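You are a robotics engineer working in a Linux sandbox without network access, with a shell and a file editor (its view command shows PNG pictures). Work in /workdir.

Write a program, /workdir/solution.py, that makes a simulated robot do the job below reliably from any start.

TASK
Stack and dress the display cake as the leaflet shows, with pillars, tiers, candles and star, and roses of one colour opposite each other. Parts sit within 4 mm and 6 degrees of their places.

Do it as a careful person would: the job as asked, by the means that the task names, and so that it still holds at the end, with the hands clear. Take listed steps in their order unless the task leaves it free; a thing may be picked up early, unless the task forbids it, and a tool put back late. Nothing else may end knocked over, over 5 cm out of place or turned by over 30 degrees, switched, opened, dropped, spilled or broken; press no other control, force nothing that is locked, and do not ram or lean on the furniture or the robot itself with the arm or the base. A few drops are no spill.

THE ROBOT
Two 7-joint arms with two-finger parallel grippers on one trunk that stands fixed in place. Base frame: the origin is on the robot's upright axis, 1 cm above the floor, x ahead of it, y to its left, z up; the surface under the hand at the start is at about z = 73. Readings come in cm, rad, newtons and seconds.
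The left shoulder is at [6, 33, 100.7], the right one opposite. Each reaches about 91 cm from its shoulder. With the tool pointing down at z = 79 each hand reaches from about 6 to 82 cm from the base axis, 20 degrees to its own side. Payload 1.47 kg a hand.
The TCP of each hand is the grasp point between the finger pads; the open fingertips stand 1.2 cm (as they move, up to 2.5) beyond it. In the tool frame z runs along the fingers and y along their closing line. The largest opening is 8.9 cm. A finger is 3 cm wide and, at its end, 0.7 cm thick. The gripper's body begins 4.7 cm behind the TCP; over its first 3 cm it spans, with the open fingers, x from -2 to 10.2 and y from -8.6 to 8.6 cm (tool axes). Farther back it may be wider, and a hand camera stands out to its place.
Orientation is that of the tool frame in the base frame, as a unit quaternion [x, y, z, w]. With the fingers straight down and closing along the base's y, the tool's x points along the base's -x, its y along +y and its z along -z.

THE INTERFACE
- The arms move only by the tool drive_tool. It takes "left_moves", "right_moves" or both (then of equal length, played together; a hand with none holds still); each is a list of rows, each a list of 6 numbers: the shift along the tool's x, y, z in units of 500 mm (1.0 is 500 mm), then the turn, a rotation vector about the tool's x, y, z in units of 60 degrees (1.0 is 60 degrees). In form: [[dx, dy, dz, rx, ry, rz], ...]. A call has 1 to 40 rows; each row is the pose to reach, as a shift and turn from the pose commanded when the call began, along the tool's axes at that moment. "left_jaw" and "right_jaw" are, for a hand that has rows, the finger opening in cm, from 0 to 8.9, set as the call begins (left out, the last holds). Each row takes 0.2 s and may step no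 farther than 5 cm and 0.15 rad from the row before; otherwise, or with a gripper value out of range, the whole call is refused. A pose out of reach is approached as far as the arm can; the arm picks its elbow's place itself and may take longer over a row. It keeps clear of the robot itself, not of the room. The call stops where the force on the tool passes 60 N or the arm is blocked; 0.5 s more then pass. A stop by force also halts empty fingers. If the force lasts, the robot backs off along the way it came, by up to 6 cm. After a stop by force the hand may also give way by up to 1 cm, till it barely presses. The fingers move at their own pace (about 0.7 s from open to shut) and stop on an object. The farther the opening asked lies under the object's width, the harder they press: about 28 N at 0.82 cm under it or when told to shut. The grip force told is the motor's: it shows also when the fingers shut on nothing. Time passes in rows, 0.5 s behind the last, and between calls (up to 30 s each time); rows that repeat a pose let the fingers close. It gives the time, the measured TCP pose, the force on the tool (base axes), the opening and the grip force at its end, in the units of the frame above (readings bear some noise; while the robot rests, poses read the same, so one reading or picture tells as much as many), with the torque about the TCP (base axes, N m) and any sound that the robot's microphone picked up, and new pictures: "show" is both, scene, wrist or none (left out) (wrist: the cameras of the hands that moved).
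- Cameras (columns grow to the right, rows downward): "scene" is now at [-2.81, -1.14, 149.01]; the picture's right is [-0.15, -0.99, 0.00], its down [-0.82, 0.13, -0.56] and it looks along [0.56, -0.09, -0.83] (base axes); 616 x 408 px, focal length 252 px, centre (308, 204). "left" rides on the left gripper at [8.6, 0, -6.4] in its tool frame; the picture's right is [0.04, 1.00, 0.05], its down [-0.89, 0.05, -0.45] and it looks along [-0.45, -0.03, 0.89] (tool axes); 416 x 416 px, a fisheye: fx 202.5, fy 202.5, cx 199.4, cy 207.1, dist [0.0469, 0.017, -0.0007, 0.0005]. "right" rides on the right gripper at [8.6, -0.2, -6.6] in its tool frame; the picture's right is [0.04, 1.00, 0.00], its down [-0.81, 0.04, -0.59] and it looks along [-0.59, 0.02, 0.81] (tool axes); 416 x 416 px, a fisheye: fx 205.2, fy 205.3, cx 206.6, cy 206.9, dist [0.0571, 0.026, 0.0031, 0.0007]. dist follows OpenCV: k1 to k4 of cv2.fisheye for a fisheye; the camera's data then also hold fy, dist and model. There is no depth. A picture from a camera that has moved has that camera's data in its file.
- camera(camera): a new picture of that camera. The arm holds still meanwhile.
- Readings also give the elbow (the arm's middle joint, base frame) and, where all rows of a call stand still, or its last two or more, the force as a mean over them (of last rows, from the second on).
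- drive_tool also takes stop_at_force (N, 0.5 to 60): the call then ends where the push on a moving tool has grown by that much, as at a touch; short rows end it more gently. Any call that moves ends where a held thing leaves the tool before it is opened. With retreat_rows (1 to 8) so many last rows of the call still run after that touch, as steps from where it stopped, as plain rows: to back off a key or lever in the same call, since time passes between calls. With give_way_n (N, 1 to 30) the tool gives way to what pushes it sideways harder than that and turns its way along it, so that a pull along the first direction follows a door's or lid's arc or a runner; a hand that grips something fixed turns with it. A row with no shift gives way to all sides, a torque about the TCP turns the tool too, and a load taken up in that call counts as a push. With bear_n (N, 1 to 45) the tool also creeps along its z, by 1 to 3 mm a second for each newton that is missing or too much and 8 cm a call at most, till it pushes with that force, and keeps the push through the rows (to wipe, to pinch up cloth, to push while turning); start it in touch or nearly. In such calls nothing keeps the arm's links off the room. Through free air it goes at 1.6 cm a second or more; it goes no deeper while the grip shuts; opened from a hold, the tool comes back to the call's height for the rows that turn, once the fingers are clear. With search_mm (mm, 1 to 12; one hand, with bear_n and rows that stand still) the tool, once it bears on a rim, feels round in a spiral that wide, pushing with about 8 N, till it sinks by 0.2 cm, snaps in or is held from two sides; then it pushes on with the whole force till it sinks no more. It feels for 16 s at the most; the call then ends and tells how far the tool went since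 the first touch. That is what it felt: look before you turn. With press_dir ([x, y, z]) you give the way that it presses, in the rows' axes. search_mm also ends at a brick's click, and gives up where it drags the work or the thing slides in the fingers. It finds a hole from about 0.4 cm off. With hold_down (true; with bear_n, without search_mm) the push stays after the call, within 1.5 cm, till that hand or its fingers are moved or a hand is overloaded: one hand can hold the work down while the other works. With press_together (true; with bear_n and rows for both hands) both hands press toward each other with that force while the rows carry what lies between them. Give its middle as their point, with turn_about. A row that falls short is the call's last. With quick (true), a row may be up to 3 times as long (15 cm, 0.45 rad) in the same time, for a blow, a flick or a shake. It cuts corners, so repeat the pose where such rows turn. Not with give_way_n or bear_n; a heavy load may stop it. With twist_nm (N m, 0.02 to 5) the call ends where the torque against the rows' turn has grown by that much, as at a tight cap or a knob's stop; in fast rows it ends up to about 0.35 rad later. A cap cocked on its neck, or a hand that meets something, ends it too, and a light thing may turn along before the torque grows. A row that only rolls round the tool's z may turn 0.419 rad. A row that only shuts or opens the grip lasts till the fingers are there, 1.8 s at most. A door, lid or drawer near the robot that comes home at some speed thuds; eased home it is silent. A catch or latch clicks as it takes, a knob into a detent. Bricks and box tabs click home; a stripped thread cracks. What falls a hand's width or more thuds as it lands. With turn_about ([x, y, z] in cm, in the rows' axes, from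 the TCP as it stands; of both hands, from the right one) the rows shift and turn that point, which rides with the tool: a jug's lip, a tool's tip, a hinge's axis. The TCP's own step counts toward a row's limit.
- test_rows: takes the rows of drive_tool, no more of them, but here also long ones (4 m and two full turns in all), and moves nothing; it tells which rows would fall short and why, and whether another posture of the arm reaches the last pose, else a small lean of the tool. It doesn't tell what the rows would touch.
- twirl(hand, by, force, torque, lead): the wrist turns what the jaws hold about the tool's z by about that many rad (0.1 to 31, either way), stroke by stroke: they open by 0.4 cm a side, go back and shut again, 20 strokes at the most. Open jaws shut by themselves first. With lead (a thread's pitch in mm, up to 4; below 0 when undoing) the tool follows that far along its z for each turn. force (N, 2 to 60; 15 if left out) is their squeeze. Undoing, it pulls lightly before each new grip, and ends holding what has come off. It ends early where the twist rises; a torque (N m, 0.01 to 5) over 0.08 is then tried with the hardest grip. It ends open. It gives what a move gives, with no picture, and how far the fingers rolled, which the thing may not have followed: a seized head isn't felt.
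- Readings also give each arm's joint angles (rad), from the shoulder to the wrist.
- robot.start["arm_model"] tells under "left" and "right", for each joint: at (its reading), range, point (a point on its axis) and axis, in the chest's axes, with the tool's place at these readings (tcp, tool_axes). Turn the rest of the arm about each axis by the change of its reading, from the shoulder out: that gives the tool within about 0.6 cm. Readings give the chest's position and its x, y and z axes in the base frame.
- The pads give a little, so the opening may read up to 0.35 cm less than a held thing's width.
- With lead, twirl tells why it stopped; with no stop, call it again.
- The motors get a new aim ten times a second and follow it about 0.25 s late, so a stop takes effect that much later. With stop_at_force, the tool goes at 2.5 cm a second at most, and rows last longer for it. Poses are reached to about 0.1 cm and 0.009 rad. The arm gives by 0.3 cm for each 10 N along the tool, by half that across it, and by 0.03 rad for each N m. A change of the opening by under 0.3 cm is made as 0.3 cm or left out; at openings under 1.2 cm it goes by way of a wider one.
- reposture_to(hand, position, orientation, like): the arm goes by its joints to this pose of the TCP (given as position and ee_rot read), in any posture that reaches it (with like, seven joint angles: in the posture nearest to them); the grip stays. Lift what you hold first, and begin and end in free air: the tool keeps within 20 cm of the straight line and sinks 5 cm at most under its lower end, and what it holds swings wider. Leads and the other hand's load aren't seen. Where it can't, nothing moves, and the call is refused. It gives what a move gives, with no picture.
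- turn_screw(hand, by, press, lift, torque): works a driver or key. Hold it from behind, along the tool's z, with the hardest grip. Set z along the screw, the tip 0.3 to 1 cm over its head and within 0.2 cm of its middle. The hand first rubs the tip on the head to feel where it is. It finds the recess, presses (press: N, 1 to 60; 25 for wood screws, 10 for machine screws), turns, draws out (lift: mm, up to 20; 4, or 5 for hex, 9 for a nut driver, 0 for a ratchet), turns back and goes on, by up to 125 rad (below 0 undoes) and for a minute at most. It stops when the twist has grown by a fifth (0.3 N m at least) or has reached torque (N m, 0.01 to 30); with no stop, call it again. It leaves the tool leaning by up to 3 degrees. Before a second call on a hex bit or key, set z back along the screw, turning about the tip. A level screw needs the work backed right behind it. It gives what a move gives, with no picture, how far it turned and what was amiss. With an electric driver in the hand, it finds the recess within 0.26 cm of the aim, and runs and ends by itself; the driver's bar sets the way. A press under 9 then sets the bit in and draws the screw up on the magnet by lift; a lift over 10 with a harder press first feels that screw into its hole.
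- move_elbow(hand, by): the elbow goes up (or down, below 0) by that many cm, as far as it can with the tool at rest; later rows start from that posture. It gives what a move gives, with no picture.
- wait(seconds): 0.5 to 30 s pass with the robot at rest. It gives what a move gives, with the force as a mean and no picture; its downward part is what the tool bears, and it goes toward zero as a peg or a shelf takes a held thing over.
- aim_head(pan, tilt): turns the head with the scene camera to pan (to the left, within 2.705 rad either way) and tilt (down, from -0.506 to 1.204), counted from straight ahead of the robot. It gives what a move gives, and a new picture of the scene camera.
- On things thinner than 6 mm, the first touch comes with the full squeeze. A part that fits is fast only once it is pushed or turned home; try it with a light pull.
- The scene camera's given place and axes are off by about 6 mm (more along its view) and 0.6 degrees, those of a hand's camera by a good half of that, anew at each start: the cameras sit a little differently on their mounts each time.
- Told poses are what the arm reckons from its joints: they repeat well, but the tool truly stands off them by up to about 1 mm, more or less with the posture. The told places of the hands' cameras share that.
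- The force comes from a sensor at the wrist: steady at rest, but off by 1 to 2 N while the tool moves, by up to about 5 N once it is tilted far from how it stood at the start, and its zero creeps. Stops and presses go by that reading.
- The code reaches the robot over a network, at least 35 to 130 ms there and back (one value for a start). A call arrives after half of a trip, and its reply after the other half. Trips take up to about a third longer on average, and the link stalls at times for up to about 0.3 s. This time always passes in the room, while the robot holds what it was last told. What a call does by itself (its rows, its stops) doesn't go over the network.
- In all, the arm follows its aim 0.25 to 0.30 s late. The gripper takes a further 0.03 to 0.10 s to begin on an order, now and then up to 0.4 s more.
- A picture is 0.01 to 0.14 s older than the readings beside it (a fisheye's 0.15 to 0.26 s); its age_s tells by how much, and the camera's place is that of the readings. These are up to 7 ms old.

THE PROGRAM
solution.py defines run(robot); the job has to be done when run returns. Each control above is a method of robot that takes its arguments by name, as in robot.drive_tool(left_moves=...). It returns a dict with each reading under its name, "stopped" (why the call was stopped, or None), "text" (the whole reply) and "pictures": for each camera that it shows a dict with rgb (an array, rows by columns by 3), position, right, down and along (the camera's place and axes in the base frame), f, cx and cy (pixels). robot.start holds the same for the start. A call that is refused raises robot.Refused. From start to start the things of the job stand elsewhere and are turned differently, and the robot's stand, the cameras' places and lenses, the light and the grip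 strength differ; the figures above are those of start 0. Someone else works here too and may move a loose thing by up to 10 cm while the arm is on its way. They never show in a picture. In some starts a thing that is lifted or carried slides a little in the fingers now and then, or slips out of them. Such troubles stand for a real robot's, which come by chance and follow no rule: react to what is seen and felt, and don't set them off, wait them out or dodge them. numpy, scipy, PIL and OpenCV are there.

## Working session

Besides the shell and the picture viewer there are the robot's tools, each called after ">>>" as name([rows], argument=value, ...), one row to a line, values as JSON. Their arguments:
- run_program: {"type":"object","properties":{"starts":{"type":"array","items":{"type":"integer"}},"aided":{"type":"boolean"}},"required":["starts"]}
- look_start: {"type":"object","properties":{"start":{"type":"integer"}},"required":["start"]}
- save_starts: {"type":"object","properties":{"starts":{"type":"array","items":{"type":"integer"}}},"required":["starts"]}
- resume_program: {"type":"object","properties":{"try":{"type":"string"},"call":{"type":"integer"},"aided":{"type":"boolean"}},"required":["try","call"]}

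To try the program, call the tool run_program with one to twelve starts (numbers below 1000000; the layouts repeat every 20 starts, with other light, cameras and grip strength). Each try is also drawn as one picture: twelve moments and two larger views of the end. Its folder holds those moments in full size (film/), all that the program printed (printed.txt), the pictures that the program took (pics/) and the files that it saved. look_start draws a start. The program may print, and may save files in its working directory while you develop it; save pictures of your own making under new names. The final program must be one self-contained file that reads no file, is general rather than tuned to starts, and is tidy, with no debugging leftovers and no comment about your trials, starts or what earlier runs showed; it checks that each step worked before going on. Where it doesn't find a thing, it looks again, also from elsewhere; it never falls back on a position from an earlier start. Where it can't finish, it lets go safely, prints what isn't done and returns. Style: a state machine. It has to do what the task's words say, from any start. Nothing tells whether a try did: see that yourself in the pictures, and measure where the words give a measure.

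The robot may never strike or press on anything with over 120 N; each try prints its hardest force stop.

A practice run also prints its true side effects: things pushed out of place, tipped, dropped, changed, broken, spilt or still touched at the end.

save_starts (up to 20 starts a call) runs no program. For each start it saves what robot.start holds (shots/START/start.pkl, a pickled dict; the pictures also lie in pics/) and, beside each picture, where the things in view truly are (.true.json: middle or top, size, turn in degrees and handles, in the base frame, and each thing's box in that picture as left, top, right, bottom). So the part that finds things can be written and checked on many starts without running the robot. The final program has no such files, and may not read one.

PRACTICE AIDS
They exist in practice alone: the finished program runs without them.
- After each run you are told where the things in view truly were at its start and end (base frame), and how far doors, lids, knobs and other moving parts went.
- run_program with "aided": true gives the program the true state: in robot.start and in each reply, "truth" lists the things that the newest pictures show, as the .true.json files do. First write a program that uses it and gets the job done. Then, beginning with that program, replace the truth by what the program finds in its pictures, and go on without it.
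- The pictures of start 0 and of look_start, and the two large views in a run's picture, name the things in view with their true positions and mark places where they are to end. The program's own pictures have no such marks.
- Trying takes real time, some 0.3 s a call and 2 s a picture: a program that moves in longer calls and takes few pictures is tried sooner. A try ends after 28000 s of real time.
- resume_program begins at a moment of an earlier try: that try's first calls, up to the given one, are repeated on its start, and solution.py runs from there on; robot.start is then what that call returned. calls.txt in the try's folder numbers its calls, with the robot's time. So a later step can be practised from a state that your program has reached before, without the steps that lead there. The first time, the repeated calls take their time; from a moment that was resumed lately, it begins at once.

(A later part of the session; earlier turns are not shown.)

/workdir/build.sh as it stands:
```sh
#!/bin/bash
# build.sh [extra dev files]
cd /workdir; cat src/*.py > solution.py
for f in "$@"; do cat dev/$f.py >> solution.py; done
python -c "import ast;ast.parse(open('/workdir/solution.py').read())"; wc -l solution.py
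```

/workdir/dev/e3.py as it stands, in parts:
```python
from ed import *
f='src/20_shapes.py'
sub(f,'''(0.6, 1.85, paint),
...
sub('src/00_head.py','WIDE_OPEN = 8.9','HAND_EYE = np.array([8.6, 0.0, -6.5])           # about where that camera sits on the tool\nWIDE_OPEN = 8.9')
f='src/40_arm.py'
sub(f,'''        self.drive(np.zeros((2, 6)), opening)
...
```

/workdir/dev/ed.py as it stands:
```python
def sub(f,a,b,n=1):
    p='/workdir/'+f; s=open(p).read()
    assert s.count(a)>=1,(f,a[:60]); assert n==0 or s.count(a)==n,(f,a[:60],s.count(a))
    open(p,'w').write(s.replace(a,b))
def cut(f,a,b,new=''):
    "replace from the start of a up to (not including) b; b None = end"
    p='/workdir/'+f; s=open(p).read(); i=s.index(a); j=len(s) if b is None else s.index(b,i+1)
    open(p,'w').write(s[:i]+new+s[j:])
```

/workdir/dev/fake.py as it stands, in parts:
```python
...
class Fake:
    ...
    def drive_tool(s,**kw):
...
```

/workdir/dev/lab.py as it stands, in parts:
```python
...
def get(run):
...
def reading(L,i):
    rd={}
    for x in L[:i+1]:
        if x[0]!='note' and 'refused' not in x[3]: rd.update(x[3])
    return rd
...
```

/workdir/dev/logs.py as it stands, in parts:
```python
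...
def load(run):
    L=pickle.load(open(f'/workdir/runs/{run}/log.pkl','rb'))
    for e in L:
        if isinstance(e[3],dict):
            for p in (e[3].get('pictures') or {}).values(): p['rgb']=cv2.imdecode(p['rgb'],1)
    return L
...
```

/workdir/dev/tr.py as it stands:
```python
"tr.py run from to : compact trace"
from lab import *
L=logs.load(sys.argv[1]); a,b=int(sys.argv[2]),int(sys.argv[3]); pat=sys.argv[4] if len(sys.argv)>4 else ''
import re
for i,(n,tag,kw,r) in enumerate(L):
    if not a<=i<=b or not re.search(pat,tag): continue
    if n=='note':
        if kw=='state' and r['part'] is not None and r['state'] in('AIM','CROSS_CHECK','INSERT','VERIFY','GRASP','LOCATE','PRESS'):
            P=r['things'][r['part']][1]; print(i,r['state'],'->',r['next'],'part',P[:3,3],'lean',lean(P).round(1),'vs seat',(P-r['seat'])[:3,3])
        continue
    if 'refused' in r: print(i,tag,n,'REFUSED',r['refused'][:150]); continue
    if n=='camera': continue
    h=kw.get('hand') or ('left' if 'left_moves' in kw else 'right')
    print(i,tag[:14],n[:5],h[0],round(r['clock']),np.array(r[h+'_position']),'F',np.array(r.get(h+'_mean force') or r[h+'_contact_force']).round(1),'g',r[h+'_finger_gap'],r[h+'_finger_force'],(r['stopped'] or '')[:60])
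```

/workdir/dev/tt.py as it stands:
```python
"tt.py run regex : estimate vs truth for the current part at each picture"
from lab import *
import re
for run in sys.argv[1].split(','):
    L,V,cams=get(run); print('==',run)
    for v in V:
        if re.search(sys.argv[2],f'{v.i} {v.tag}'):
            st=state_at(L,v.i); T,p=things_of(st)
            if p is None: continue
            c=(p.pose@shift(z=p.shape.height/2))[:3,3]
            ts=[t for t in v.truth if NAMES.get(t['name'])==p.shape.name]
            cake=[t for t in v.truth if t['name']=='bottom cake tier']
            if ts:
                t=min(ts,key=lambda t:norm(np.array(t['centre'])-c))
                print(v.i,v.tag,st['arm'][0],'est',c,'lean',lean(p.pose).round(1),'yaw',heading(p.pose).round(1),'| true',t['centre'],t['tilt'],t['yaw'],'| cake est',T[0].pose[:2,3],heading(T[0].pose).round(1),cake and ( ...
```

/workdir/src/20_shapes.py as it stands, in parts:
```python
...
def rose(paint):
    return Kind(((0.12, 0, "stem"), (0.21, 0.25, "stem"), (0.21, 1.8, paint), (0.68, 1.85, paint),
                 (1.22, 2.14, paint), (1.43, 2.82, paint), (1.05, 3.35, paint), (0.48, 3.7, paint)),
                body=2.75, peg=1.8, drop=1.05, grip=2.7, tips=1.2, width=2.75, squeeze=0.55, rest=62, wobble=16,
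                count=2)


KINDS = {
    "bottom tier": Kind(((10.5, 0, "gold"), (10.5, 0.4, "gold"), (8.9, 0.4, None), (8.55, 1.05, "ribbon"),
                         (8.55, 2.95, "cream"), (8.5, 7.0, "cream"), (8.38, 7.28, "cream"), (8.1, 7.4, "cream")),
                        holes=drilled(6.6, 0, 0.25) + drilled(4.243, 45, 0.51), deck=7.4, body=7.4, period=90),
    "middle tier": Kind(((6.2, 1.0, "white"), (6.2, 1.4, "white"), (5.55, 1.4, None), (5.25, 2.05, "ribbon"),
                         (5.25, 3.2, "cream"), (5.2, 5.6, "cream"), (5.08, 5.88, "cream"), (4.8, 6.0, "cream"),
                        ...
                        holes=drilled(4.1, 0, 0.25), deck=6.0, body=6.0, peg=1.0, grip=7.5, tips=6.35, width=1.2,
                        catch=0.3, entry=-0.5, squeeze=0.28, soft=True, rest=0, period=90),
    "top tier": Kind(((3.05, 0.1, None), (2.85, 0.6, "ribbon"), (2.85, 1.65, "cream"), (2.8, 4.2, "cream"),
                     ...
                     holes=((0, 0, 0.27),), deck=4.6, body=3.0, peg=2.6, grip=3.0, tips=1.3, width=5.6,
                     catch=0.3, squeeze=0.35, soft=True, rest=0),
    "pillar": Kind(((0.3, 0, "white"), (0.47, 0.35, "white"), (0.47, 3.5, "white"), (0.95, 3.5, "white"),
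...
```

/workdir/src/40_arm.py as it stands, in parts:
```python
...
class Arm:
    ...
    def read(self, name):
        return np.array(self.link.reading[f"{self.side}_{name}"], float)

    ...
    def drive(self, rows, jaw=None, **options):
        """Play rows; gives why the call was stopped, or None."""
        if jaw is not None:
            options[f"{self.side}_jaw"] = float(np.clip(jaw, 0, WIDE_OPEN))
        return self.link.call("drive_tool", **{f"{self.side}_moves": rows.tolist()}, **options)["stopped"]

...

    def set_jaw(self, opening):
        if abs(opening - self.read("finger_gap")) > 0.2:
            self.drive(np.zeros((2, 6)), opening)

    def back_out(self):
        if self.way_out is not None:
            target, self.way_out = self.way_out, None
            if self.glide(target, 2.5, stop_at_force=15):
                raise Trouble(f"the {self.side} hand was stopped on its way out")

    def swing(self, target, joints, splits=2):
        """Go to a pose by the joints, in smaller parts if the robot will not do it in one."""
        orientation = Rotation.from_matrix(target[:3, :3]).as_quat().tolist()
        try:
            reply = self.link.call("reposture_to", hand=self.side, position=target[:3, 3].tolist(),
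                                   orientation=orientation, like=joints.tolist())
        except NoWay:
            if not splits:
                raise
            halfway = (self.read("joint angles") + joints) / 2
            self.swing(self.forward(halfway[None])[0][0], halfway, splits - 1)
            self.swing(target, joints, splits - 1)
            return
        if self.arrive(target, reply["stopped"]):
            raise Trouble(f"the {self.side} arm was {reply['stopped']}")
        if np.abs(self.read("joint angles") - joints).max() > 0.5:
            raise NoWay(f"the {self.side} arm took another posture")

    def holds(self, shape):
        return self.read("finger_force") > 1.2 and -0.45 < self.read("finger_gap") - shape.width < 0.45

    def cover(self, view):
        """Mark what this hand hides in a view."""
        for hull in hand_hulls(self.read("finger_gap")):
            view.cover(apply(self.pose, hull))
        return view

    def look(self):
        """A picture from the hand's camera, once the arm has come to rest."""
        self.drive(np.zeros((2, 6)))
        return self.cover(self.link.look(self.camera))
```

```bash
cd /workdir/dev && python tr.py 013_start7 440 480; python tt.py 013_start7 'top tier'; echo; python tr.py 013_start16 405 440; python - <<'E'
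from lab import *
L=logs.load('013_start16')
for i in (417,418,419,485,486,487):
    if L[i][0]!='note': print(i,L[i][3]['stopped'])
E
```

```text
441 locate top tie drive r 659 [ 36.14  -1.06 103.89] F [ 0.2 -0.   0.6] g 7.47 0.0 
442 locate top tie repos r 663 [ 32.25 -24.21  84.51] F [0.1 0.4 0.2] g 7.47 0.1 
443 locate top tie drive r 664 [ 32.25 -24.21  84.51] F [0.2 0.5 0.2] g 7.47 0.1 
445 LOCATE -> GRASP part [ 32.3  -24.23  73.95] lean 0.0 vs seat [-18.07 -23.28 -18.61]
446 grasp top tier drive r 666 [ 32.34 -24.23  84.52] F [0.3 0.5 0.1] g 7.47 0.0 
447 grasp top tier drive r 669 [ 32.28 -24.2   77.53] F [0.1 0.3 0.2] g 7.47 0.1 
448 grasp top tier drive r 670 [ 32.29 -24.2   77.54] F [0.1 0.4 0.2] g 7.47 0.0 
450 grasp top tier drive r 672 [ 32.4  -24.2   77.43] F [0.2 0.4 0.2] g 7.47 0.0 
451 grasp top tier drive r 674 [ 32.38 -24.3   77.48] F [0.  0.4 0.7] g 6.51 0.1 
452 GRASP -> RECOVER part [ 32.37 -24.27  73.95] lean 0.0 vs seat [-18.01 -23.33 -18.61]
453 recover top ti drive r 675 [ 32.37 -24.3   77.47] F [0.1 0.4 0.3] g 6.88 0.0 
454 recover top ti drive r 679 [ 32.35 -24.22  84.5 ] F [0.  0.4 0.1] g 6.88 0.0 
457 locate top tie repos r 686 [ 32.39 -24.23  84.47] F [0.1 0.4 0. ] g 6.88 0.1 
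458 locate top tie drive r 687 [ 32.4  -24.23  84.48] F [0.  0.4 0.2] g 7.47 0.1 
459 locate top tie drive r 688 [ 32.39 -24.23  84.48] F [0.1 0.4 0.2] g 7.47 0.1 
461 LOCATE -> GRASP part [ 32.31 -24.2   73.95] lean 0.0 vs seat [-18.06 -23.26 -18.61]
462 grasp top tier drive r 689 [ 32.4  -24.23  84.48] F [0.1 0.3 0.2] g 7.47 0.1 
463 grasp top tier drive r 693 [ 32.34 -24.16  77.46] F [0.2 0.4 0.4] g 7.47 0.1 
464 grasp top tier drive r 694 [ 32.35 -24.17  77.47] F [0.2 0.4 0.3] g 7.47 0.2 
466 grasp top tier drive r 695 [ 32.43 -24.2   77.46] F [0.2 0.5 0.3] g 7.47 0.0 
467 grasp top tier drive r 697 [ 32.44 -24.19  77.49] F [0.1 0.4 1. ] g 5.74 2.0 
468 grasp top tier drive r 698 [ 32.44 -24.19  77.49] F [0.1 0.5 1.3] g 5.74 2.8 
470 grasp top tier drive r 700 [ 32.48 -24.2   81.78] F [ 0.2  0.5 -0.5] g 5.74 3.2 
471 GRASP -> CARRY part [ 32.43 -24.2   78.24] lean 0.0 vs seat [-17.95 -23.26 -14.32]
472 carry top tier repos r 702 [ 32.54 -24.16  89.79] F [ 0.2  0.3 -0.6] g 5.74 2.8 
473 carry top tier repos r 709 [ 50.43  -0.97 100.46] F [ 0.2  0.6 -0.4] g 5.74 3.3 
475 aim top tier drive r 710 [ 50.42  -0.98 100.44] F [ 0.1  0.5 -0.4] g 5.74 2.7 
477 AIM -> INSERT part [50.37 -0.96 96.9 ] lean 0.0 vs seat [-0.01 -0.02  4.34]
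478 insert top tie drive r 711 [ 50.42  -0.98 100.44] F [ 0.1  0.5 -0.4] g 5.74 3.1 
479 insert top tie drive r 713 [50.44 -0.94 99.24] F [ 0.1  0.4 -0.4] g 5.74 2.7 
480 insert top tie drive r 717 [50.46 -0.95 98.39] F [0.7 0.5 0.1] g 5.74 3.4 
== 013_start7
429 inspect top tier r est [ 32.23 -24.21  76.38] lean 0.0 yaw 0.0 | true [32.2, -24.3, 76.3] 0 6.0 | cake est [50.37 -0.87] -15.4 ([50.4, -1.1], -105.0)
432 inspect top tier r est [ 32.23 -24.21  76.38] lean 0.0 yaw 0.0 | true [32.2, -24.3, 76.3] 0 6.0 | cake est [50.37 -0.87] -15.4 ([50.4, -1.1], -105.0)
435 inspect top tier r est [ 32.23 -24.21  76.38] lean 0.0 yaw 0.0 | true [32.2, -24.3, 76.3] 0 6.0 | cake est [50.37 -0.87] -15.4 ([50.4, -1.1], -105.0)
438 inspect top tier r est [ 32.23 -24.21  76.38] lean 0.0 yaw 0.0 | true [32.2, -24.3, 76.3] 0 6.0 | cake est [50.37 -0.87] -15.4 ([50.4, -1.1], -105.0)
444 locate top tier r est [ 32.3  -24.23  76.38] lean 0.0 yaw 0.0 | true [32.2, -24.3, 76.3] 0 6.0 | cake est [50.37 -0.87] -15.4 ([50.4, -1.1], -105.0)
449 grasp top tier r est [ 32.37 -24.27  76.38] lean 0.0 yaw 0.0 | true [32.2, -24.3, 76.3] 0 6.0 | cake est [50.37 -0.87] -15.4 ([50.4, -1.1], -105.0)
460 locate top tier r est [ 32.31 -24.2   76.38] lean 0.0 yaw 0.0 | true [32.2, -24.3, 76.3] 0 6.0 | cake est [50.37 -0.87] -15.4 ([50.4, -1.1], -105.0)
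465 grasp top tier r est [ 32.43 -24.2   80.67] lean 0.0 yaw 0.0 | true [32.2, -24.3, 76.3] 0 6.0 | cake est [50.37 -0.87] -15.4 ([50.4, -1.1], -105.0)
469 grasp top tier r est [ 32.43 -24.2   80.67] lean 0.0 yaw 0.0 | true [32.2, -24.3, 76.3] 0 6.0 | cake est [50.37 -0.87] -15.4 ([50.4, -1.1], -105.0)
476 aim top tier r est [50.37 -0.96 99.33] lean 0.0 yaw -21.1 | true [50.3, -1.1, 99.3] 0 -15.0 | cake est [50.37 -0.87] -15.4 ([50.4, -1.1], -105.0)
488 verify top tier r est [50.37 -0.94 94.99] lean 0.0 yaw -16.0 | true [50.3, -1.1, 94.8] 0 -15.0 | cake est [50.37 -0.87] -15.4 ([50.4, -1.1], -105.0)

406 locate middle  drive l 563 [35.17 -3.47 93.12] F [-0.1 -0.8  0.1] g 2.8 0.1 
407 locate middle  repos l 568 [38.67 24.99 90.3 ] F [ 0.3 -0.5 -0.4] g 2.8 0.0 
408 locate middle  drive l 569 [38.67 24.99 90.28] F [ 0.3 -0.6 -0.4] g 2.8 0.2 
410 LOCATE -> GRASP part [38.72 25.02 74.55] lean 0.0 vs seat [-10.52  28.55 -11.38]
411 grasp middle t drive l 570 [38.67 24.99 90.29] F [ 0.2 -0.6 -0.4] g 2.8 0.1 
412 grasp middle t drive l 574 [38.72 24.98 83.3 ] F [ 0.2 -0.7 -0.3] g 2.8 0.0 
413 grasp middle t drive l 574 [38.73 24.98 83.32] F [ 0.2 -0.7 -0.3] g 2.8 0.0 
415 grasp middle t drive l 576 [38.73 24.98 83.32] F [ 0.1 -0.8 -0.3] g 2.8 0.1 
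416 grasp middle t drive l 577 [38.72 24.98 83.31] F [ 0.2 -0.7 -0.3] g 1.0 10.0 
417 grasp middle t drive l 579 [38.72 25.   83.31] F [ 0.2 -0.7 -0.4] g 1.04 9.4 stopped in row 2 (left hand): the held thing left the tool; 
419 grasp middle t drive l 581 [38.77 25.01 85.83] F [ 0.  -0.6 -0.7] g 1.0 0.1 stopped in row 6 (left hand): the held thing left the tool; 
420 GRASP -> RECOVER part [38.78 25.04 77.07] lean 0.3 vs seat [-10.45  28.57  -8.86]
423 search middle  repos l 582 [40.47 26.01 98.97] F [ 0.3 -0.5 -0.3] g 1.0 0.0 
424 search middle  drive l 584 [40.47 26.   98.97] F [ 0.2 -0.7 -0.4] g 8.88 0.0 
425 search middle  drive l 584 [40.47 26.   98.97] F [ 0.1 -0.7 -0.4] g 8.88 0.0 
427 search middle  repos l 589 [41.29 18.15 97.35] F [ 0.2 -0.9 -0.4] g 8.88 0.1 
428 search middle  drive l 590 [41.29 18.17 97.34] F [ 0.1 -1.1 -0.4] g 8.88 0.1 
430 search middle  repos l 595 [ 51.23  -3.56 107.83] F [ 0.1 -0.6 -0.3] g 8.88 0.0 
431 search middle  drive l 596 [ 51.24  -3.52 107.81] F [ 0.2 -0.6 -0.4] g 8.88 0.1 
433 search middle  repos l 602 [29.42 -3.52 98.79] F [-0.4 -0.5 -0.2] g 8.88 0.0 
434 search middle  drive l 603 [29.42 -3.52 98.78] F [-0.3 -0.6 -0.1] g 8.88 0.1 
436 search middle  repos l 608 [60.49 20.21 94.53] F [ 0.1 -0.8 -0.2] g 8.88 0.0 
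437 search middle  drive l 609 [60.48 20.17 94.55] F [-0.  -0.8 -0.3] g 8.88 0.1 
439 search middle  repos l 611 [45.47 24.14 94.5 ] F [ 0.  -0.6 -0.3] g 8.88 0.1 
440 search middle  drive l 612 [45.47 24.14 94.5 ] F [ 0.1 -0.6 -0.4] g 8.88 0.0 
417 stopped in row 2 (left hand): the held thing left the tool; the commanded pose is now the measured one
418 None
419 stopped in row 6 (left hand): the held thing left the tool; the commanded pose is now the measured one
485 stopped in row 2 (left hand): the held thing left the tool; the commanded pose is now the measured one
486 None
487 stopped in row 6 (left hand): the held thing left the tool; the commanded pose is now the measured one
```

```bash
cd /workdir/dev && python tr.py 013_start16 483 488; python tr.py 013_start16 489 600 'grasp mid|carry mid|aim mid|insert mid|release mid'; python tt.py 013_start16 '(grasp|locate|aim) middle tier|42. search'; for r in 013_start1 013_start3 013_start6 013_start7 012_start2 012_start4; do python tr.py $r 0 900 'grasp mid|aim mid' | grep -v -e 'g 2\.' -e '->' | cut -c1-140; done
```

```text
483 grasp middle t drive l 690 [38.74 25.03 83.33] F [-0.3 -0.6 -0.4] g 2.76 0.0 
484 grasp middle t drive l 692 [38.74 25.03 83.33] F [-0.4 -0.6 -0.3] g 1.0 10.5 
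485 grasp middle t drive l 693 [38.73 25.03 83.32] F [-0.4 -0.5 -0.3] g 1.04 2.3 stopped in row 2 (left hand): the held thing left the tool; 
487 grasp middle t drive l 695 [38.8  24.99 85.82] F [-0.1 -0.7 -0.5] g 0.8 0.0 stopped in row 6 (left hand): the held thing left the tool; 
488 GRASP -> RECOVER part [38.76 24.94 77.04] lean 0.3 vs seat [-10.58  28.47  -8.89]
546 grasp middle t drive l 798 [38.77 25.03 90.31] F [-0.2 -0.6 -0.5] g 2.72 0.0 
547 grasp middle t drive l 801 [38.73 25.04 83.35] F [ 0.  -0.7 -0.3] g 2.72 0.1 
548 grasp middle t drive l 802 [38.74 25.04 83.37] F [-0.2 -0.7 -0.4] g 2.72 0.1 
550 grasp middle t drive l 803 [38.74 25.04 83.36] F [-0.1 -0.6 -0.5] g 2.72 0.1 
551 grasp middle t drive l 804 [38.74 25.04 83.36] F [-0.1 -0.7 -0.4] g 1.04 10.9 
552 grasp middle t drive l 806 [38.74 25.04 83.36] F [-0.3 -0.7 -0.5] g 0.96 8.2 
554 grasp middle t drive l 808 [38.77 25.07 85.83] F [-0.1 -0.6 -1.6] g 0.92 7.8 
555 GRASP -> CARRY part [38.79 25.04 77.02] lean 0.2 vs seat [-10.56  28.57  -8.91]
556 carry middle t repos l 809 [38.78 25.1  93.83] F [-0.2 -0.7 -1.8] g 0.92 7.7 
557 carry middle t repos l 811 [49.36 -3.42 97.39] F [-0.3 -0.6 -1.6] g 0.92 7.9 
559 aim middle tie drive l 813 [49.34 -3.55 97.34] F [-0.3 -0.5 -1.6] g 0.92 7.9 
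561 AIM -> INSERT part [49.32 -3.58 88.53] lean 0.2 vs seat [-0.03 -0.06  2.6 ]
562 insert middle  drive l 814 [49.35 -3.52 97.31] F [-0.3 -0.5 -1.5] g 0.92 7.7 
563 insert middle  drive l 816 [49.36 -3.54 96.08] F [-0.3 -0.6 -1.4] g 0.92 7.9 
564 insert middle  drive l 819 [49.43 -3.59 95.7 ] F [-0.4 -0.6  0.8] g 0.92 7.8 stopped in row 12 (left hand): the force on the tool changed
565 INSERT -> RELEASE part [49.41 -3.62 86.89] lean 0.2 vs seat [ 0.06 -0.1   0.96]
566 release middle drive l 820 [49.34 -3.47 95.71] F [-0.2 -0.6 -0.2] g 2.2 0.1 
567 release middle drive l 824 [ 49.28  -3.38 102.65] F [-0.4 -0.6 -0.6] g 2.2 0.1 
== 013_start16
409 locate middle tier l est [38.72 25.02 78.76] lean 0.0 yaw 40.7 | true [38.7, 25.0, 78.8] 0 -49.0 | cake est [49.24 -3.53] -15.0 ([49.3, -3.6], -106.0)
414 grasp middle tier l est [38.76 25.02 81.28] lean 0.3 yaw 40.6 | true [38.7, 25.0, 78.8] 0 -49.0 | cake est [49.24 -3.53] -15.0 ([49.3, -3.6], -106.0)
418 grasp middle tier l est [38.76 25.02 81.28] lean 0.3 yaw 40.6 | true [38.7, 25.0, 78.8] 0 -49.0 | cake est [49.24 -3.53] -15.0 ([49.3, -3.6], -106.0)
477 locate middle tier l est [38.69 25.   78.76] lean 0.0 yaw 40.9 | true [38.7, 25.0, 78.8] 0 -49.0 | cake est [49.35 -3.52] -15.0 ([49.3, -3.6], -106.0)
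482 grasp middle tier l est [38.75 24.95 81.25] lean 0.3 yaw 41.1 | true [38.7, 25.0, 78.8] 0 -49.0 | cake est [49.35 -3.52] -15.0 ([49.3, -3.6], -106.0)
486 grasp middle tier l est [38.75 24.95 81.25] lean 0.3 yaw 41.1 | true [38.7, 25.0, 78.8] 0 -49.0 | cake est [49.35 -3.52] -15.0 ([49.3, -3.6], -106.0)
544 locate middle tier l est [38.76 25.02 78.76] lean 0.0 yaw 40.8 | true [38.8, 25.0, 78.8] 0 -49.0 | cake est [49.35 -3.52] -15.0 ([49.3, -3.6], -106.0)
549 grasp middle tier l est [38.78 25.05 81.23] lean 0.2 yaw 40.8 | true [38.8, 25.0, 78.8] 0 -49.0 | cake est [49.35 -3.52] -15.0 ([49.3, -3.6], -106.0)
553 grasp middle tier l est [38.78 25.05 81.23] lean 0.2 yaw 40.8 | true [38.7, 25.0, 78.8] 0 -49.0 | cake est [49.35 -3.52] -15.0 ([49.3, -3.6], -106.0)
560 aim middle tier l est [49.32 -3.57 92.74] lean 0.2 yaw -15.1 | true [49.3, -3.6, 92.8] 0 -105.0 | cake est [49.35 -3.52] -15.0 ([49.3, -3.6], -106.0)
469 grasp middle t drive l 726 [65.9  23.98 83.56] F [0.8 0.  0.4] g 1.04 9.9 
470 grasp middle t drive l 727 [65.9  23.98 83.56] F [ 0.7 -0.2  0.3] g 1.01 9.4 
472 grasp middle t drive l 729 [65.93 23.95 85.98] F [ 0.9 -0.4 -1.3] g 1.01 9.2 
477 aim middle tie drive l 738 [58.06 -5.25 97.26] F [ 0.8 -0.3 -1.3] g 1.01 9.2 
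400 grasp middle t drive l 569 [45.93 19.12 81.8 ] F [-0.2 -0.6  0.2] g 1.01 9.8 
401 grasp middle t drive l 570 [45.92 19.12 81.8 ] F [-0.1 -0.7  0.1] g 0.95 10.0 
403 grasp middle t drive l 573 [45.96 19.11 84.27] F [-0.1 -0.3 -2.7] g 0.95 9.6 
408 aim middle tie drive l 577 [52.04 -7.21 95.52] F [ 0.1 -0.2 -3.3] g 0.95 9.2 
398 grasp middle t drive r 544 [48.14 15.61 83.44] F [-0.3  0.   0.5] g 1.08 6.0 
399 grasp middle t drive r 545 [48.14 15.61 83.44] F [-0.3  0.1  0.5] g 1.08 4.7 
401 grasp middle t drive r 547 [48.18 15.58 85.93] F [-0.2 -0.1 -1.8] g 1.04 4.4 
406 aim middle tie drive r 550 [57.23 -8.75 97.1 ] F [-0.4  0.  -1.7] g 1.04 3.7 
401 grasp middle t drive l 598 [33.3  20.23 83.23] F [-0.1  0.8 -0.2] g 1.15 5.8 
402 grasp middle t drive l 599 [33.3  20.23 83.23] F [-0.1  0.8 -0.2] g 1.12 5.0 
404 grasp middle t drive l 601 [33.35 20.21 85.82] F [ 0.   1.4 -3. ] g 1.12 4.4 
409 aim middle tie drive l 607 [50.25 -1.13 98.13] F [-0.1  0.9 -3.3] g 1.12 4.6 
443 grasp middle t drive l 626 [62.9  24.86 82.92] F [-0.   0.4  0.3] g 1.04 6.9 
444 grasp middle t drive l 627 [62.9  24.85 82.92] F [0.1 0.7 0.4] g 1.01 6.5 
446 grasp middle t drive l 629 [62.87 24.88 85.34] F [-0.4  0.  -0.8] g 1.01 5.7 
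451 aim middle tie drive l 637 [57.13 -2.93 96.58] F [-0.3  0.1 -0.6] g 1.01 5.3 
402 grasp middle t drive l 564 [46.8  16.34 81.67] F [-0.   0.  -0.3] g 0.96 11.0 
403 grasp middle t drive l 565 [46.8  16.34 81.66] F [ 0.  -0.  -0.3] g 0.93 9.7 
405 grasp middle t drive l 567 [46.82 16.38 84.11] F [-0.1  0.3 -2.6] g 0.93 9.4 
410 aim middle tie drive l 571 [53.33 -3.5  95.3 ] F [-0.   0.5 -2.6] g 0.93 9.1 
```

```bash
cd /workdir && grep -n -E ' 57[4-9]\.' runs/013_start16/calls.txt | cut -c1-170; cat > dev/x_grip.py <<'E'


def run(robot):
    def go(z, n, jaw=None, **kw):
        if jaw is not None: kw['left_jaw'] = jaw
        r = robot.drive_tool(left_moves=[[0, 0, -z / 50 * min(1, (i + 1) / max(n - 1, 1)), 0, 0, 0] for i in range(n)], **kw)
        print(r['left_finger_gap'], r['left_finger_force'], r['left_contact_force'][2], (r['stopped'] or '')[11:17], end=' | ')
    for jaw in (0.90, 0.90, 0.90, 0.8, 0.8, 0.7, 0.7, 0.6, 1.0, 1.0):
        print('\n', jaw, end=': ')
        go(0, 2, jaw); go(0, 2); go(0, 2); go(2.5, 6, stop_at_force=15); go(0, 10); go(-2.5, 10, stop_at_force=5); robot.drive_tool(left_moves=[[0] * 6] * 2, left_jaw=2.8)
E
./build.sh x_grip
```

```text
339:339 574.4 s drive_tool
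340:340 574.5 s camera
341:341 575.5 s drive_tool
342:342 576.9 s drive_tool
343:343 578.7 s drive_tool
344:344 578.8 s camera
1803 solution.py
```

>>> resume_program(try="013_start16", call=341)

```text
start 16: the program ran to its end; ended at 693 s after 70 calls; force stops 0; side effects: the hand isn't clear of cake middle; picture: runs/014_start16/film.png
truly, at the start (base frame, cm): bottom cake tier middle [49.3, -3.6, 78.2], turned -106.0 degrees; cake pillar middle [41.5, -24.6, 79.7], turned -71.0 degrees; cake pillar middle [47.0, -22.7, 79.7], turned 120.0 degrees; cake pillar middle [43.4, -30.2, 79.7], turned 92.0 degrees; cake pillar middle [48.9, -28.3, 79.7], turned -54.0 degrees; red sugar rose middle [32.4, 4.0, 76.4], turned -91.0 degrees; yellow sugar rose middle [61.8, -30.6, 76.4], turned 26.0 degrees; red sugar rose middle [29.2, -34.5, 76.4], turned -89.0 degrees; yellow sugar rose middle [33.8, -10.4, 76.4], turned -36.0 degrees; middle cake tier middle [38.7, 25.0, 78.8], turned -49.0 degrees; top cake tier middle [26.2, -16.7, 76.8], turned 142.0 degrees; cake candle middle [62.6, 18.9, 79.4], turned -170.0 degrees; cake candle middle [57.7, 18.3, 79.4], turned -65.0 degrees; cake candle middle [63.3, 13.0, 79.4], turned 131.0 degrees; cake candle middle [53.6, 11.9, 79.4], turned 125.0 degrees; star topper middle [58.4, 12.4, 79.5], turned 48.0 degrees
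truly, at the end (base frame, cm): bottom cake tier middle [49.3, -3.6, 78.2], turned -106.0 degrees; cake pillar middle [51.3, -7.2, 82.6], turned -82.0 degrees; cake pillar middle [47.4, 0.1, 82.6], turned 121.0 degrees; cake pillar middle [53.0, -1.5, 82.6], turned 91.0 degrees; cake pillar middle [45.7, -5.5, 82.6], turned -63.0 degrees; red sugar rose middle [55.5, -5.4, 81.8], turned -93.0 degrees; yellow sugar rose middle [51.2, 2.6, 81.8], turned 28.0 degrees; red sugar rose middle [43.1, -1.7, 81.8], turned -25.0 degrees; yellow sugar rose middle [47.5, -9.7, 81.8], turned -35.0 degrees; middle cake tier middle [38.8, 25.1, 78.8], turned -49.0 degrees; top cake tier middle [26.2, -16.7, 76.8], turned 142.0 degrees; cake candle middle [62.6, 18.9, 79.4], turned -170.0 degrees; cake candle middle [57.7, 18.3, 79.4], turned -65.0 degrees; cake candle middle [63.3, 13.0, 79.4], turned 131.0 degrees; cake candle middle [53.6, 11.9, 79.4], turned 125.0 degrees; star topper middle [58.4, 12.4, 79.5], turned 48.0 degrees

 0.9: 1.0 10.3 -0.3  | 1.04 8.9 -0.2 row 2  | 1.04 1.1 -0.2 row 2  | 1.0 3.8 -1.4  | 1.0 4.3 -1.4  | 1.0 4.3 -1.3  | 
 0.9: 1.0 10.6 -0.2  | 0.96 8.6 -0.2  | 0.92 8.3 -0.2  | 0.92 7.4 -1.4  | 0.92 7.7 -1.4  | 0.92 7.9 -1.2  | 
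 0.9: 1.04 6.8 -0.4  | 1.0 5.1 -0.4  | 1.0 5.5 -0.3  | 1.0 4.6 -1.4  | 1.0 4.6 -1.5  | 1.0 4.5 -1.4  | 
 0.8: 0.96 10.3 -0.3  | 0.92 9.0 -0.2  | 0.92 5.3 -0.2  | 0.96 6.4 -1.4  | 0.96 6.5 -1.4  | 0.96 6.3 -0.9  | 
 0.8: 1.0 10.6 -0.2  | 0.96 8.6 0.0  | 0.92 5.5 -0.1  | 0.96 5.7 -1.3  | 0.96 5.6 -1.4  | 0.96 5.9 -0.8  | 
 0.7: 0.96 10.6 -0.3  | 0.92 9.5 -0.2  | 0.92 9.1 -0.3  | 0.92 8.8 -1.6  | 0.92 8.9 -1.5  | 0.92 8.6 -1.3  | 
 0.7: 1.0 11.3 -0.3  | 0.92 9.0 -0.3  | 0.92 8.6 -0.3  | 0.92 8.6 -1.5  | 0.92 8.1 -1.6  | 0.92 8.7 -1.4  | 
 0.6: 0.92 12.6 -0.3  | 0.88 11.6 -0.4  | 0.88 10.8 -0.4  | 0.88 11.3 -1.6  | 0.88 10.8 -1.6  | 0.88 11.2 -1.4  | 
 1.0: 1.08 5.0 -0.3  | 1.04 4.1 -0.2  | 1.04 3.8 -0.2  | 1.04 3.5 -1.8  | 1.0 3.4 -1.4  | 1.0 3.1 -0.8  | 
 1.0: 1.08 3.3 -0.4 row 2  | 1.04 2.5 -0.3  | 1.04 2.7 -0.4  | 1.04 2.6 -1.6  | 1.04 2.9 -1.6  | 1.04 2.5 -0.8  |
```

```bash
cd /workdir/dev && cat > t30.py <<'E'
"grip forces at aim"
from lab import *
import collections
D=collections.defaultdict(list)
for run in sorted(glob.glob('/workdir/runs/'+sys.argv[1])):
    L=_pickle.load(open(run+'/log.pkl','rb')); rd={}; last=None
    for i,e in enumerate(L):
        if e[0]!='note' and 'refused' not in e[3]:
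            rd.update(e[3])
            if e[3].get('stopped') and 'changed' not in e[3]['stopped']: print(run[-11:],i,e[1],e[3]['stopped'][:70])
        elif e[0]!='note': print(run[-11:],i,e[1],e[3]['refused'][:90])
        if e[0]=='note' and e[2]=='state':
            if e[3]['state']=='AIM' and last=='CARRY':
                h=e[3]['arm']; n=e[1][4:]; D[n.split()[-1] if 'rose' in n else n].append((rd[h+'_finger_force'],rd[h+'_finger_gap']-KINDS[n].width*e[3]['scale']))
            last=e[3]['state']
for n,v in D.items(): v=np.array(v); print(n,len(v),'force',np.percentile(v[:,0],[0,10,50,100]),'gap-width',np.percentile(v[:,1],[0,10,50,90,100]))
E
python t30.py '01[23]_*'
```

```text
Traceback (most recent call last):
  File "/workdir/dev/t30.py", line 6, in <module>
    L=_pickle.load(open(run+'/log.pkl','rb')); rd={}; last=None
      ^^^^^^^
NameError: name '_pickle' is not defined. Did you forget to import '_pickle'?
```

```bash
cd /workdir/dev && sed -i 's/_pickle/pickle/; s/import collections/import collections,pickle/' t30.py && python t30.py '01[23]_*'
```

```text
/012_start1 131 carry red rose it found no way there; nothing moved
/012_start1 205 carry yellow rose it found no way there; nothing moved
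/012_start1 604 carry candle it found no way there; nothing moved
/012_start2 492 grasp top tier stopped in row 2 (left hand): the held thing left the tool; the comman
/012_start3 788 set_down candle it found no way there; nothing moved
/012_start5 95 carry yellow rose it found no way there; nothing moved
/012_start5 96 carry yellow rose it found no way there; nothing moved
/012_start5 429 search middle tier it found no way there; nothing moved
/012_start5 431 search middle tier it found no way there; nothing moved
/012_start5 433 search middle tier it found no way there; nothing moved
/012_start5 437 search middle tier it found no way there; nothing moved
/012_start5 439 search middle tier it found no way there; nothing moved
/012_start5 441 search middle tier it found no way there; nothing moved
/012_start5 445 search middle tier it found no way there; nothing moved
/012_start5 447 search middle tier it found no way there; nothing moved
/012_start5 449 search middle tier it found no way there; nothing moved
/012_start5 453 search middle tier it found no way there; nothing moved
/012_start5 455 search middle tier it found no way there; nothing moved
/012_start5 457 search middle tier it found no way there; nothing moved
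/012_start5 461 search middle tier it found no way there; nothing moved
/012_start5 463 search middle tier it found no way there; nothing moved
/012_start5 465 search middle tier it found no way there; nothing moved
/012_start5 469 search middle tier it found no way there; nothing moved
/012_start5 471 search middle tier it found no way there; nothing moved
/012_start5 473 search middle tier it found no way there; nothing moved
/012_start5 477 search middle tier it found no way there; nothing moved
/012_start5 479 search middle tier it found no way there; nothing moved
/012_start5 481 search middle tier it found no way there; nothing moved
/012_start5 485 search middle tier it found no way there; nothing moved
/012_start5 487 search middle tier it found no way there; nothing moved
/012_start5 489 search middle tier it found no way there; nothing moved
/012_start5 493 search middle tier it found no way there; nothing moved
/012_start5 495 search middle tier it found no way there; nothing moved
/012_start5 497 search middle tier it found no way there; nothing moved
/012_start5 501 search middle tier it found no way there; nothing moved
/012_start5 503 search middle tier it found no way there; nothing moved
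/012_start5 505 search middle tier it found no way there; nothing moved
/012_start5 509 search middle tier it found no way there; nothing moved
/012_start5 511 search middle tier it found no way there; nothing moved
/012_start5 513 search middle tier it found no way there; nothing moved
/012_start6 544 carry candle it found no way there; nothing moved
/012_start6 545 carry candle it found no way there; nothing moved
/012_start6 759 set_down candle it found no way there; nothing moved
/013_start1 202 carry yellow rose it found no way there; nothing moved
013_start16 417 grasp middle tier stopped in row 2 (left hand): the held thing left the tool; the comman
013_start16 419 grasp middle tier stopped in row 6 (left hand): the held thing left the tool; the comman
013_start16 485 grasp middle tier stopped in row 2 (left hand): the held thing left the tool; the comman
013_start16 487 grasp middle tier stopped in row 6 (left hand): the held thing left the tool; the comman
/013_start6 538 carry candle it found no way there; nothing moved
/013_start6 539 carry candle it found no way there; nothing moved
/013_start6 542 carry candle it found no way there; nothing moved
rose 44 force [15.4 16.2 18.3 19.2] gap-width [-0.09 -0.05 -0.01  0.01  0.03]
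pillar 44 force [17.3  19.63 21.8  23.8 ] gap-width [-0.12 -0.08 -0.04  0.    0.  ]
middle tier 11 force [ 3.7  4.6  9.1 11. ] gap-width [-0.26 -0.22 -0.19 -0.14 -0.11]
top tier 10 force [2.7  2.79 3.7  4.3 ] gap-width [-0.29 -0.24 -0.22 -0.19 -0.18]
candle 46 force [27.4 27.5 27.9 28.6] gap-width [-0.02 -0.02 -0.02  0.01  0.02]
star 11 force [26.9 26.9 27.3 27.6] gap-width [-0.03 -0.03 -0.02  0.01  0.02]
```

```bash
cd /workdir/dev && cat > t31.py <<'E'
from lab import *
import pickle
for run,idx in (('012_start5',(425,426,427,429,431,433,434,437,441,445,453,515,516,517)),('013_start6',range(536,547)),('013_start1',range(201,206))):
    L=pickle.load(open(f'/workdir/runs/{run}/log.pkl','rb'))
    for i in idx:
        n,tag,kw,r=L[i]
        if n=='reposture_to':
            h=kw['hand']; rd=reading(L,i-1)
            print(run,i,h[0],'REF' if 'refused' in r else 'ok ',np.array(rd[h+'_position']),'->',np.array(kw['position']),np.array(rd[h+'_joint angles']),np.array(kw['like']))
E
python t31.py
```

```text
012_start5 429 l REF [ 30.01  35.97 135.7 ] -> [ 30.01  35.97 139.7 ] [-0.17 -0.24  0.03  1.    0.01  2.37  2.49] [-0.12  0.04 -0.12  0.47  0.1   2.63  2.48]
012_start5 431 l REF [ 29.97  36.58 137.86] -> [ 30.01  35.97 139.7 ] [-0.18 -0.1  -0.01  0.74  0.06  2.5   2.48] [-0.12  0.04 -0.12  0.47  0.1   2.63  2.48]
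012_start5 433 l REF [ 29.87  36.76 138.48] -> [ 30.01  35.97 139.7 ] [-0.19 -0.02 -0.03  0.6   0.08  2.57  2.48] [-0.12  0.04 -0.12  0.47  0.1   2.63  2.48]
012_start5 437 l REF [ 29.87  36.76 138.48] -> [ 29.87  36.76 142.48] [-0.19 -0.02 -0.03  0.6   0.08  2.57  2.48] [-0.2   0.13 -0.01  0.28  0.07  2.72  2.48]
012_start5 441 l REF [ 29.36  36.63 138.99] -> [ 29.87  36.76 142.48] [-0.19  0.06 -0.03  0.41  0.08  2.66  2.48] [-0.2   0.13 -0.01  0.28  0.07  2.72  2.48]
012_start5 445 l REF [ 29.36  36.63 138.99] -> [ 29.36  36.63 142.99] [-0.19  0.06 -0.03  0.41  0.08  2.66  2.48] [-0.19 -0.08  0.    0.64  0.04  2.56  2.47]
012_start5 453 l REF [ 28.73  36.51 139.05] -> [ 28.73  36.51 143.05] [-0.18 -0.04 -0.02  0.57  0.06  2.59  2.48] [-0.19  0.12  0.01  0.26  0.04  2.74  2.48]
012_start5 515 l ok  [ 25.43  36.07 141.28] -> [ 30.02  36.   107.71] [-0.16 -0.04 -0.    0.4   0.01  2.66  2.48] [-0.12 -0.81  0.    2.38  0.    1.57  2.49]Traceback (most recent call last):
  File "/workdir/dev/t31.py", line 6, in <module>
    n,tag,kw,r=L[i]
               ~^^^
IndexError: list index out of range
```

```bash
cd /workdir/dev && sed -i "s/('012_start5',(425,426,427,429,431,433,434,437,441,445,453,515,516,517)),/('012_start5',range(415,429)),/" t31.py && echo "print(np.array(L[0][3]['arm_model']['left']['range']).T)" >> t31.py && python t31.py
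```

```text
012_start5 415 r ok  [47.24 -3.77 93.06] -> [44.97 17.72 90.07] [-0.19 -0.11  0.89  2.42 -1.23  0.43  2.31] [ 0.92  0.64  0.    1.33 -0.    1.17 -2.11]
012_start5 428 r ok  [45.   17.74 90.11] -> [ 30.02 -30.   107.71] [ 0.86  0.65  0.07  1.33 -0.04  1.17 -2.09] [-0.25 -0.84  0.22  2.38  0.17  1.59  2.52]
013_start6 537 l ok  [73.5   8.86 87.35] -> [ 65.4   11.76 115.35] [ 0.36  0.78  0.02  1.25 -0.16  0.88 -2.61] [ 0.39  0.43 -0.    1.   -0.11  1.47 -2.69]
013_start6 538 l REF [ 65.45  11.78 115.26] -> [ 51.22  -7.49 115.35] [ 0.34  0.43  0.07  1.   -0.15  1.47 -2.67] [0.65 0.39 0.   1.06 0.2  1.53 2.29]
013_start6 539 l REF [ 65.45  11.78 115.26] -> [ 59.17   1.49 115.  ] [ 0.34  0.43  0.07  1.   -0.15  1.47 -2.67] [ 0.49  0.41  0.04  1.03  0.02  1.5  -0.19]
013_start6 540 l ok  [ 65.45  11.78 115.26] -> [ 62.54   6.49 115.06] [ 0.34  0.43  0.07  1.   -0.15  1.47 -2.67] [ 0.42  0.42  0.06  1.02 -0.06  1.49 -1.43]
013_start6 541 l ok  [ 62.54   6.52 115.06] -> [ 59.17   1.49 115.  ] [ 0.41  0.42  0.06  1.01 -0.06  1.49 -1.44] [ 0.49  0.41  0.04  1.03  0.02  1.5  -0.19]
013_start6 542 l REF [ 59.11   1.51 114.99] -> [ 51.22  -7.49 115.35] [ 0.5   0.4   0.03  1.04  0.02  1.49 -0.2 ] [0.65 0.39 0.   1.06 0.2  1.53 2.29]
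013_start6 543 l ok  [ 59.11   1.51 114.99] -> [ 55.39  -3.14 115.11] [ 0.5   0.4   0.03  1.04  0.02  1.49 -0.2 ] [0.58 0.39 0.01 1.05 0.11 1.51 1.04]
013_start6 544 l ok  [ 55.41  -3.19 115.09] -> [ 51.22  -7.49 115.35] [0.59 0.4  0.   1.04 0.12 1.51 1.04] [0.65 0.39 0.   1.06 0.2  1.53 2.29]
013_start6 545 l ok  [ 51.25  -7.52 115.28] -> [ 57.39 -13.01 103.76] [ 0.67  0.39 -0.02  1.06  0.21  1.52  2.28] [0.66 0.68 0.01 0.93 0.19 1.36 2.27]
013_start1 201 r ok  [75.2  -5.67 82.45] -> [75.2  -5.67 90.45] [0.35 0.97 0.   1.07 0.15 0.87 2.62] [0.34 0.89 0.01 0.97 0.12 1.04 2.66]
013_start1 202 r REF [75.18 -5.71 90.5 ] -> [52.02 -5.02 90.45] [ 0.35  0.89 -0.01  0.97  0.14  1.05  2.65] [-0.1   0.19  0.69  2.13 -0.34  0.64 -2.57]
013_start1 203 r ok  [75.18 -5.71 90.5 ] -> [66.27 -6.05 91.97] [ 0.35  0.89 -0.01  0.97  0.14  1.05  2.65] [ 0.13  0.54  0.34  1.55 -0.1   0.84  0.04]
013_start1 204 r ok  [66.22 -6.05 91.96] -> [52.02 -5.02 90.45] [ 0.11  0.54  0.36  1.55 -0.11  0.84  0.04] [-0.1   0.19  0.69  2.13 -0.34  0.64 -2.57]
013_start1 205 r ok  [51.98 -5.06 90.45] -> [52.02 -5.02 87.9 ] [-0.13  0.19  0.72  2.13 -0.34  0.65 -2.57] [-0.1   0.24  0.68  2.15 -0.42  0.59 -2.5 ]
[[-3.05 -2.02 -3.05 -0.05 -3.05 -1.66 -3.05]
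 [ 3.05  2.06  3.05  3.16  3.05  3.11  3.05]]
```

```bash
cd /workdir/dev && cat > e5.py <<'E'
from ed import *
sub('src/20_shapes.py','squeeze=0.28','squeeze=0.45')
sub('src/20_shapes.py','squeeze=0.35','squeeze=0.5')
cut('src/40_arm.py','    def set_jaw(','    def back_out(','''    def pause(self, jaw=None):
        self.drive(np.zeros((2, 6)), jaw)

    def set_jaw(self, opening):
        """Move the fingers, and wait until they are there or press on something."""
        if abs(opening - self.read("finger_gap")) > 0.2:
            self.pause(opening)
        for _ in range(3):
            if abs(opening - self.read("finger_gap")) > 0.3 and not self.presses():
                self.pause()

''')
sub('src/40_arm.py','splits=2','splits=4')
cut('src/40_arm.py','    def holds(','    def cover(','''    def presses(self):
        return self.read("finger_force") > 1.2

    def holds(self, shape):
        return self.presses() and 0.6 * shape.width < self.read("finger_gap") < shape.width + 0.45

''')
sub('src/40_arm.py','''        self.drive(np.zeros((2, 6)))
        return self.cover''','''        self.pause()
        return self.cover''')
E
python e5.py && cd .. && ./build.sh harness job_run
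```

```text
1890 solution.py
```

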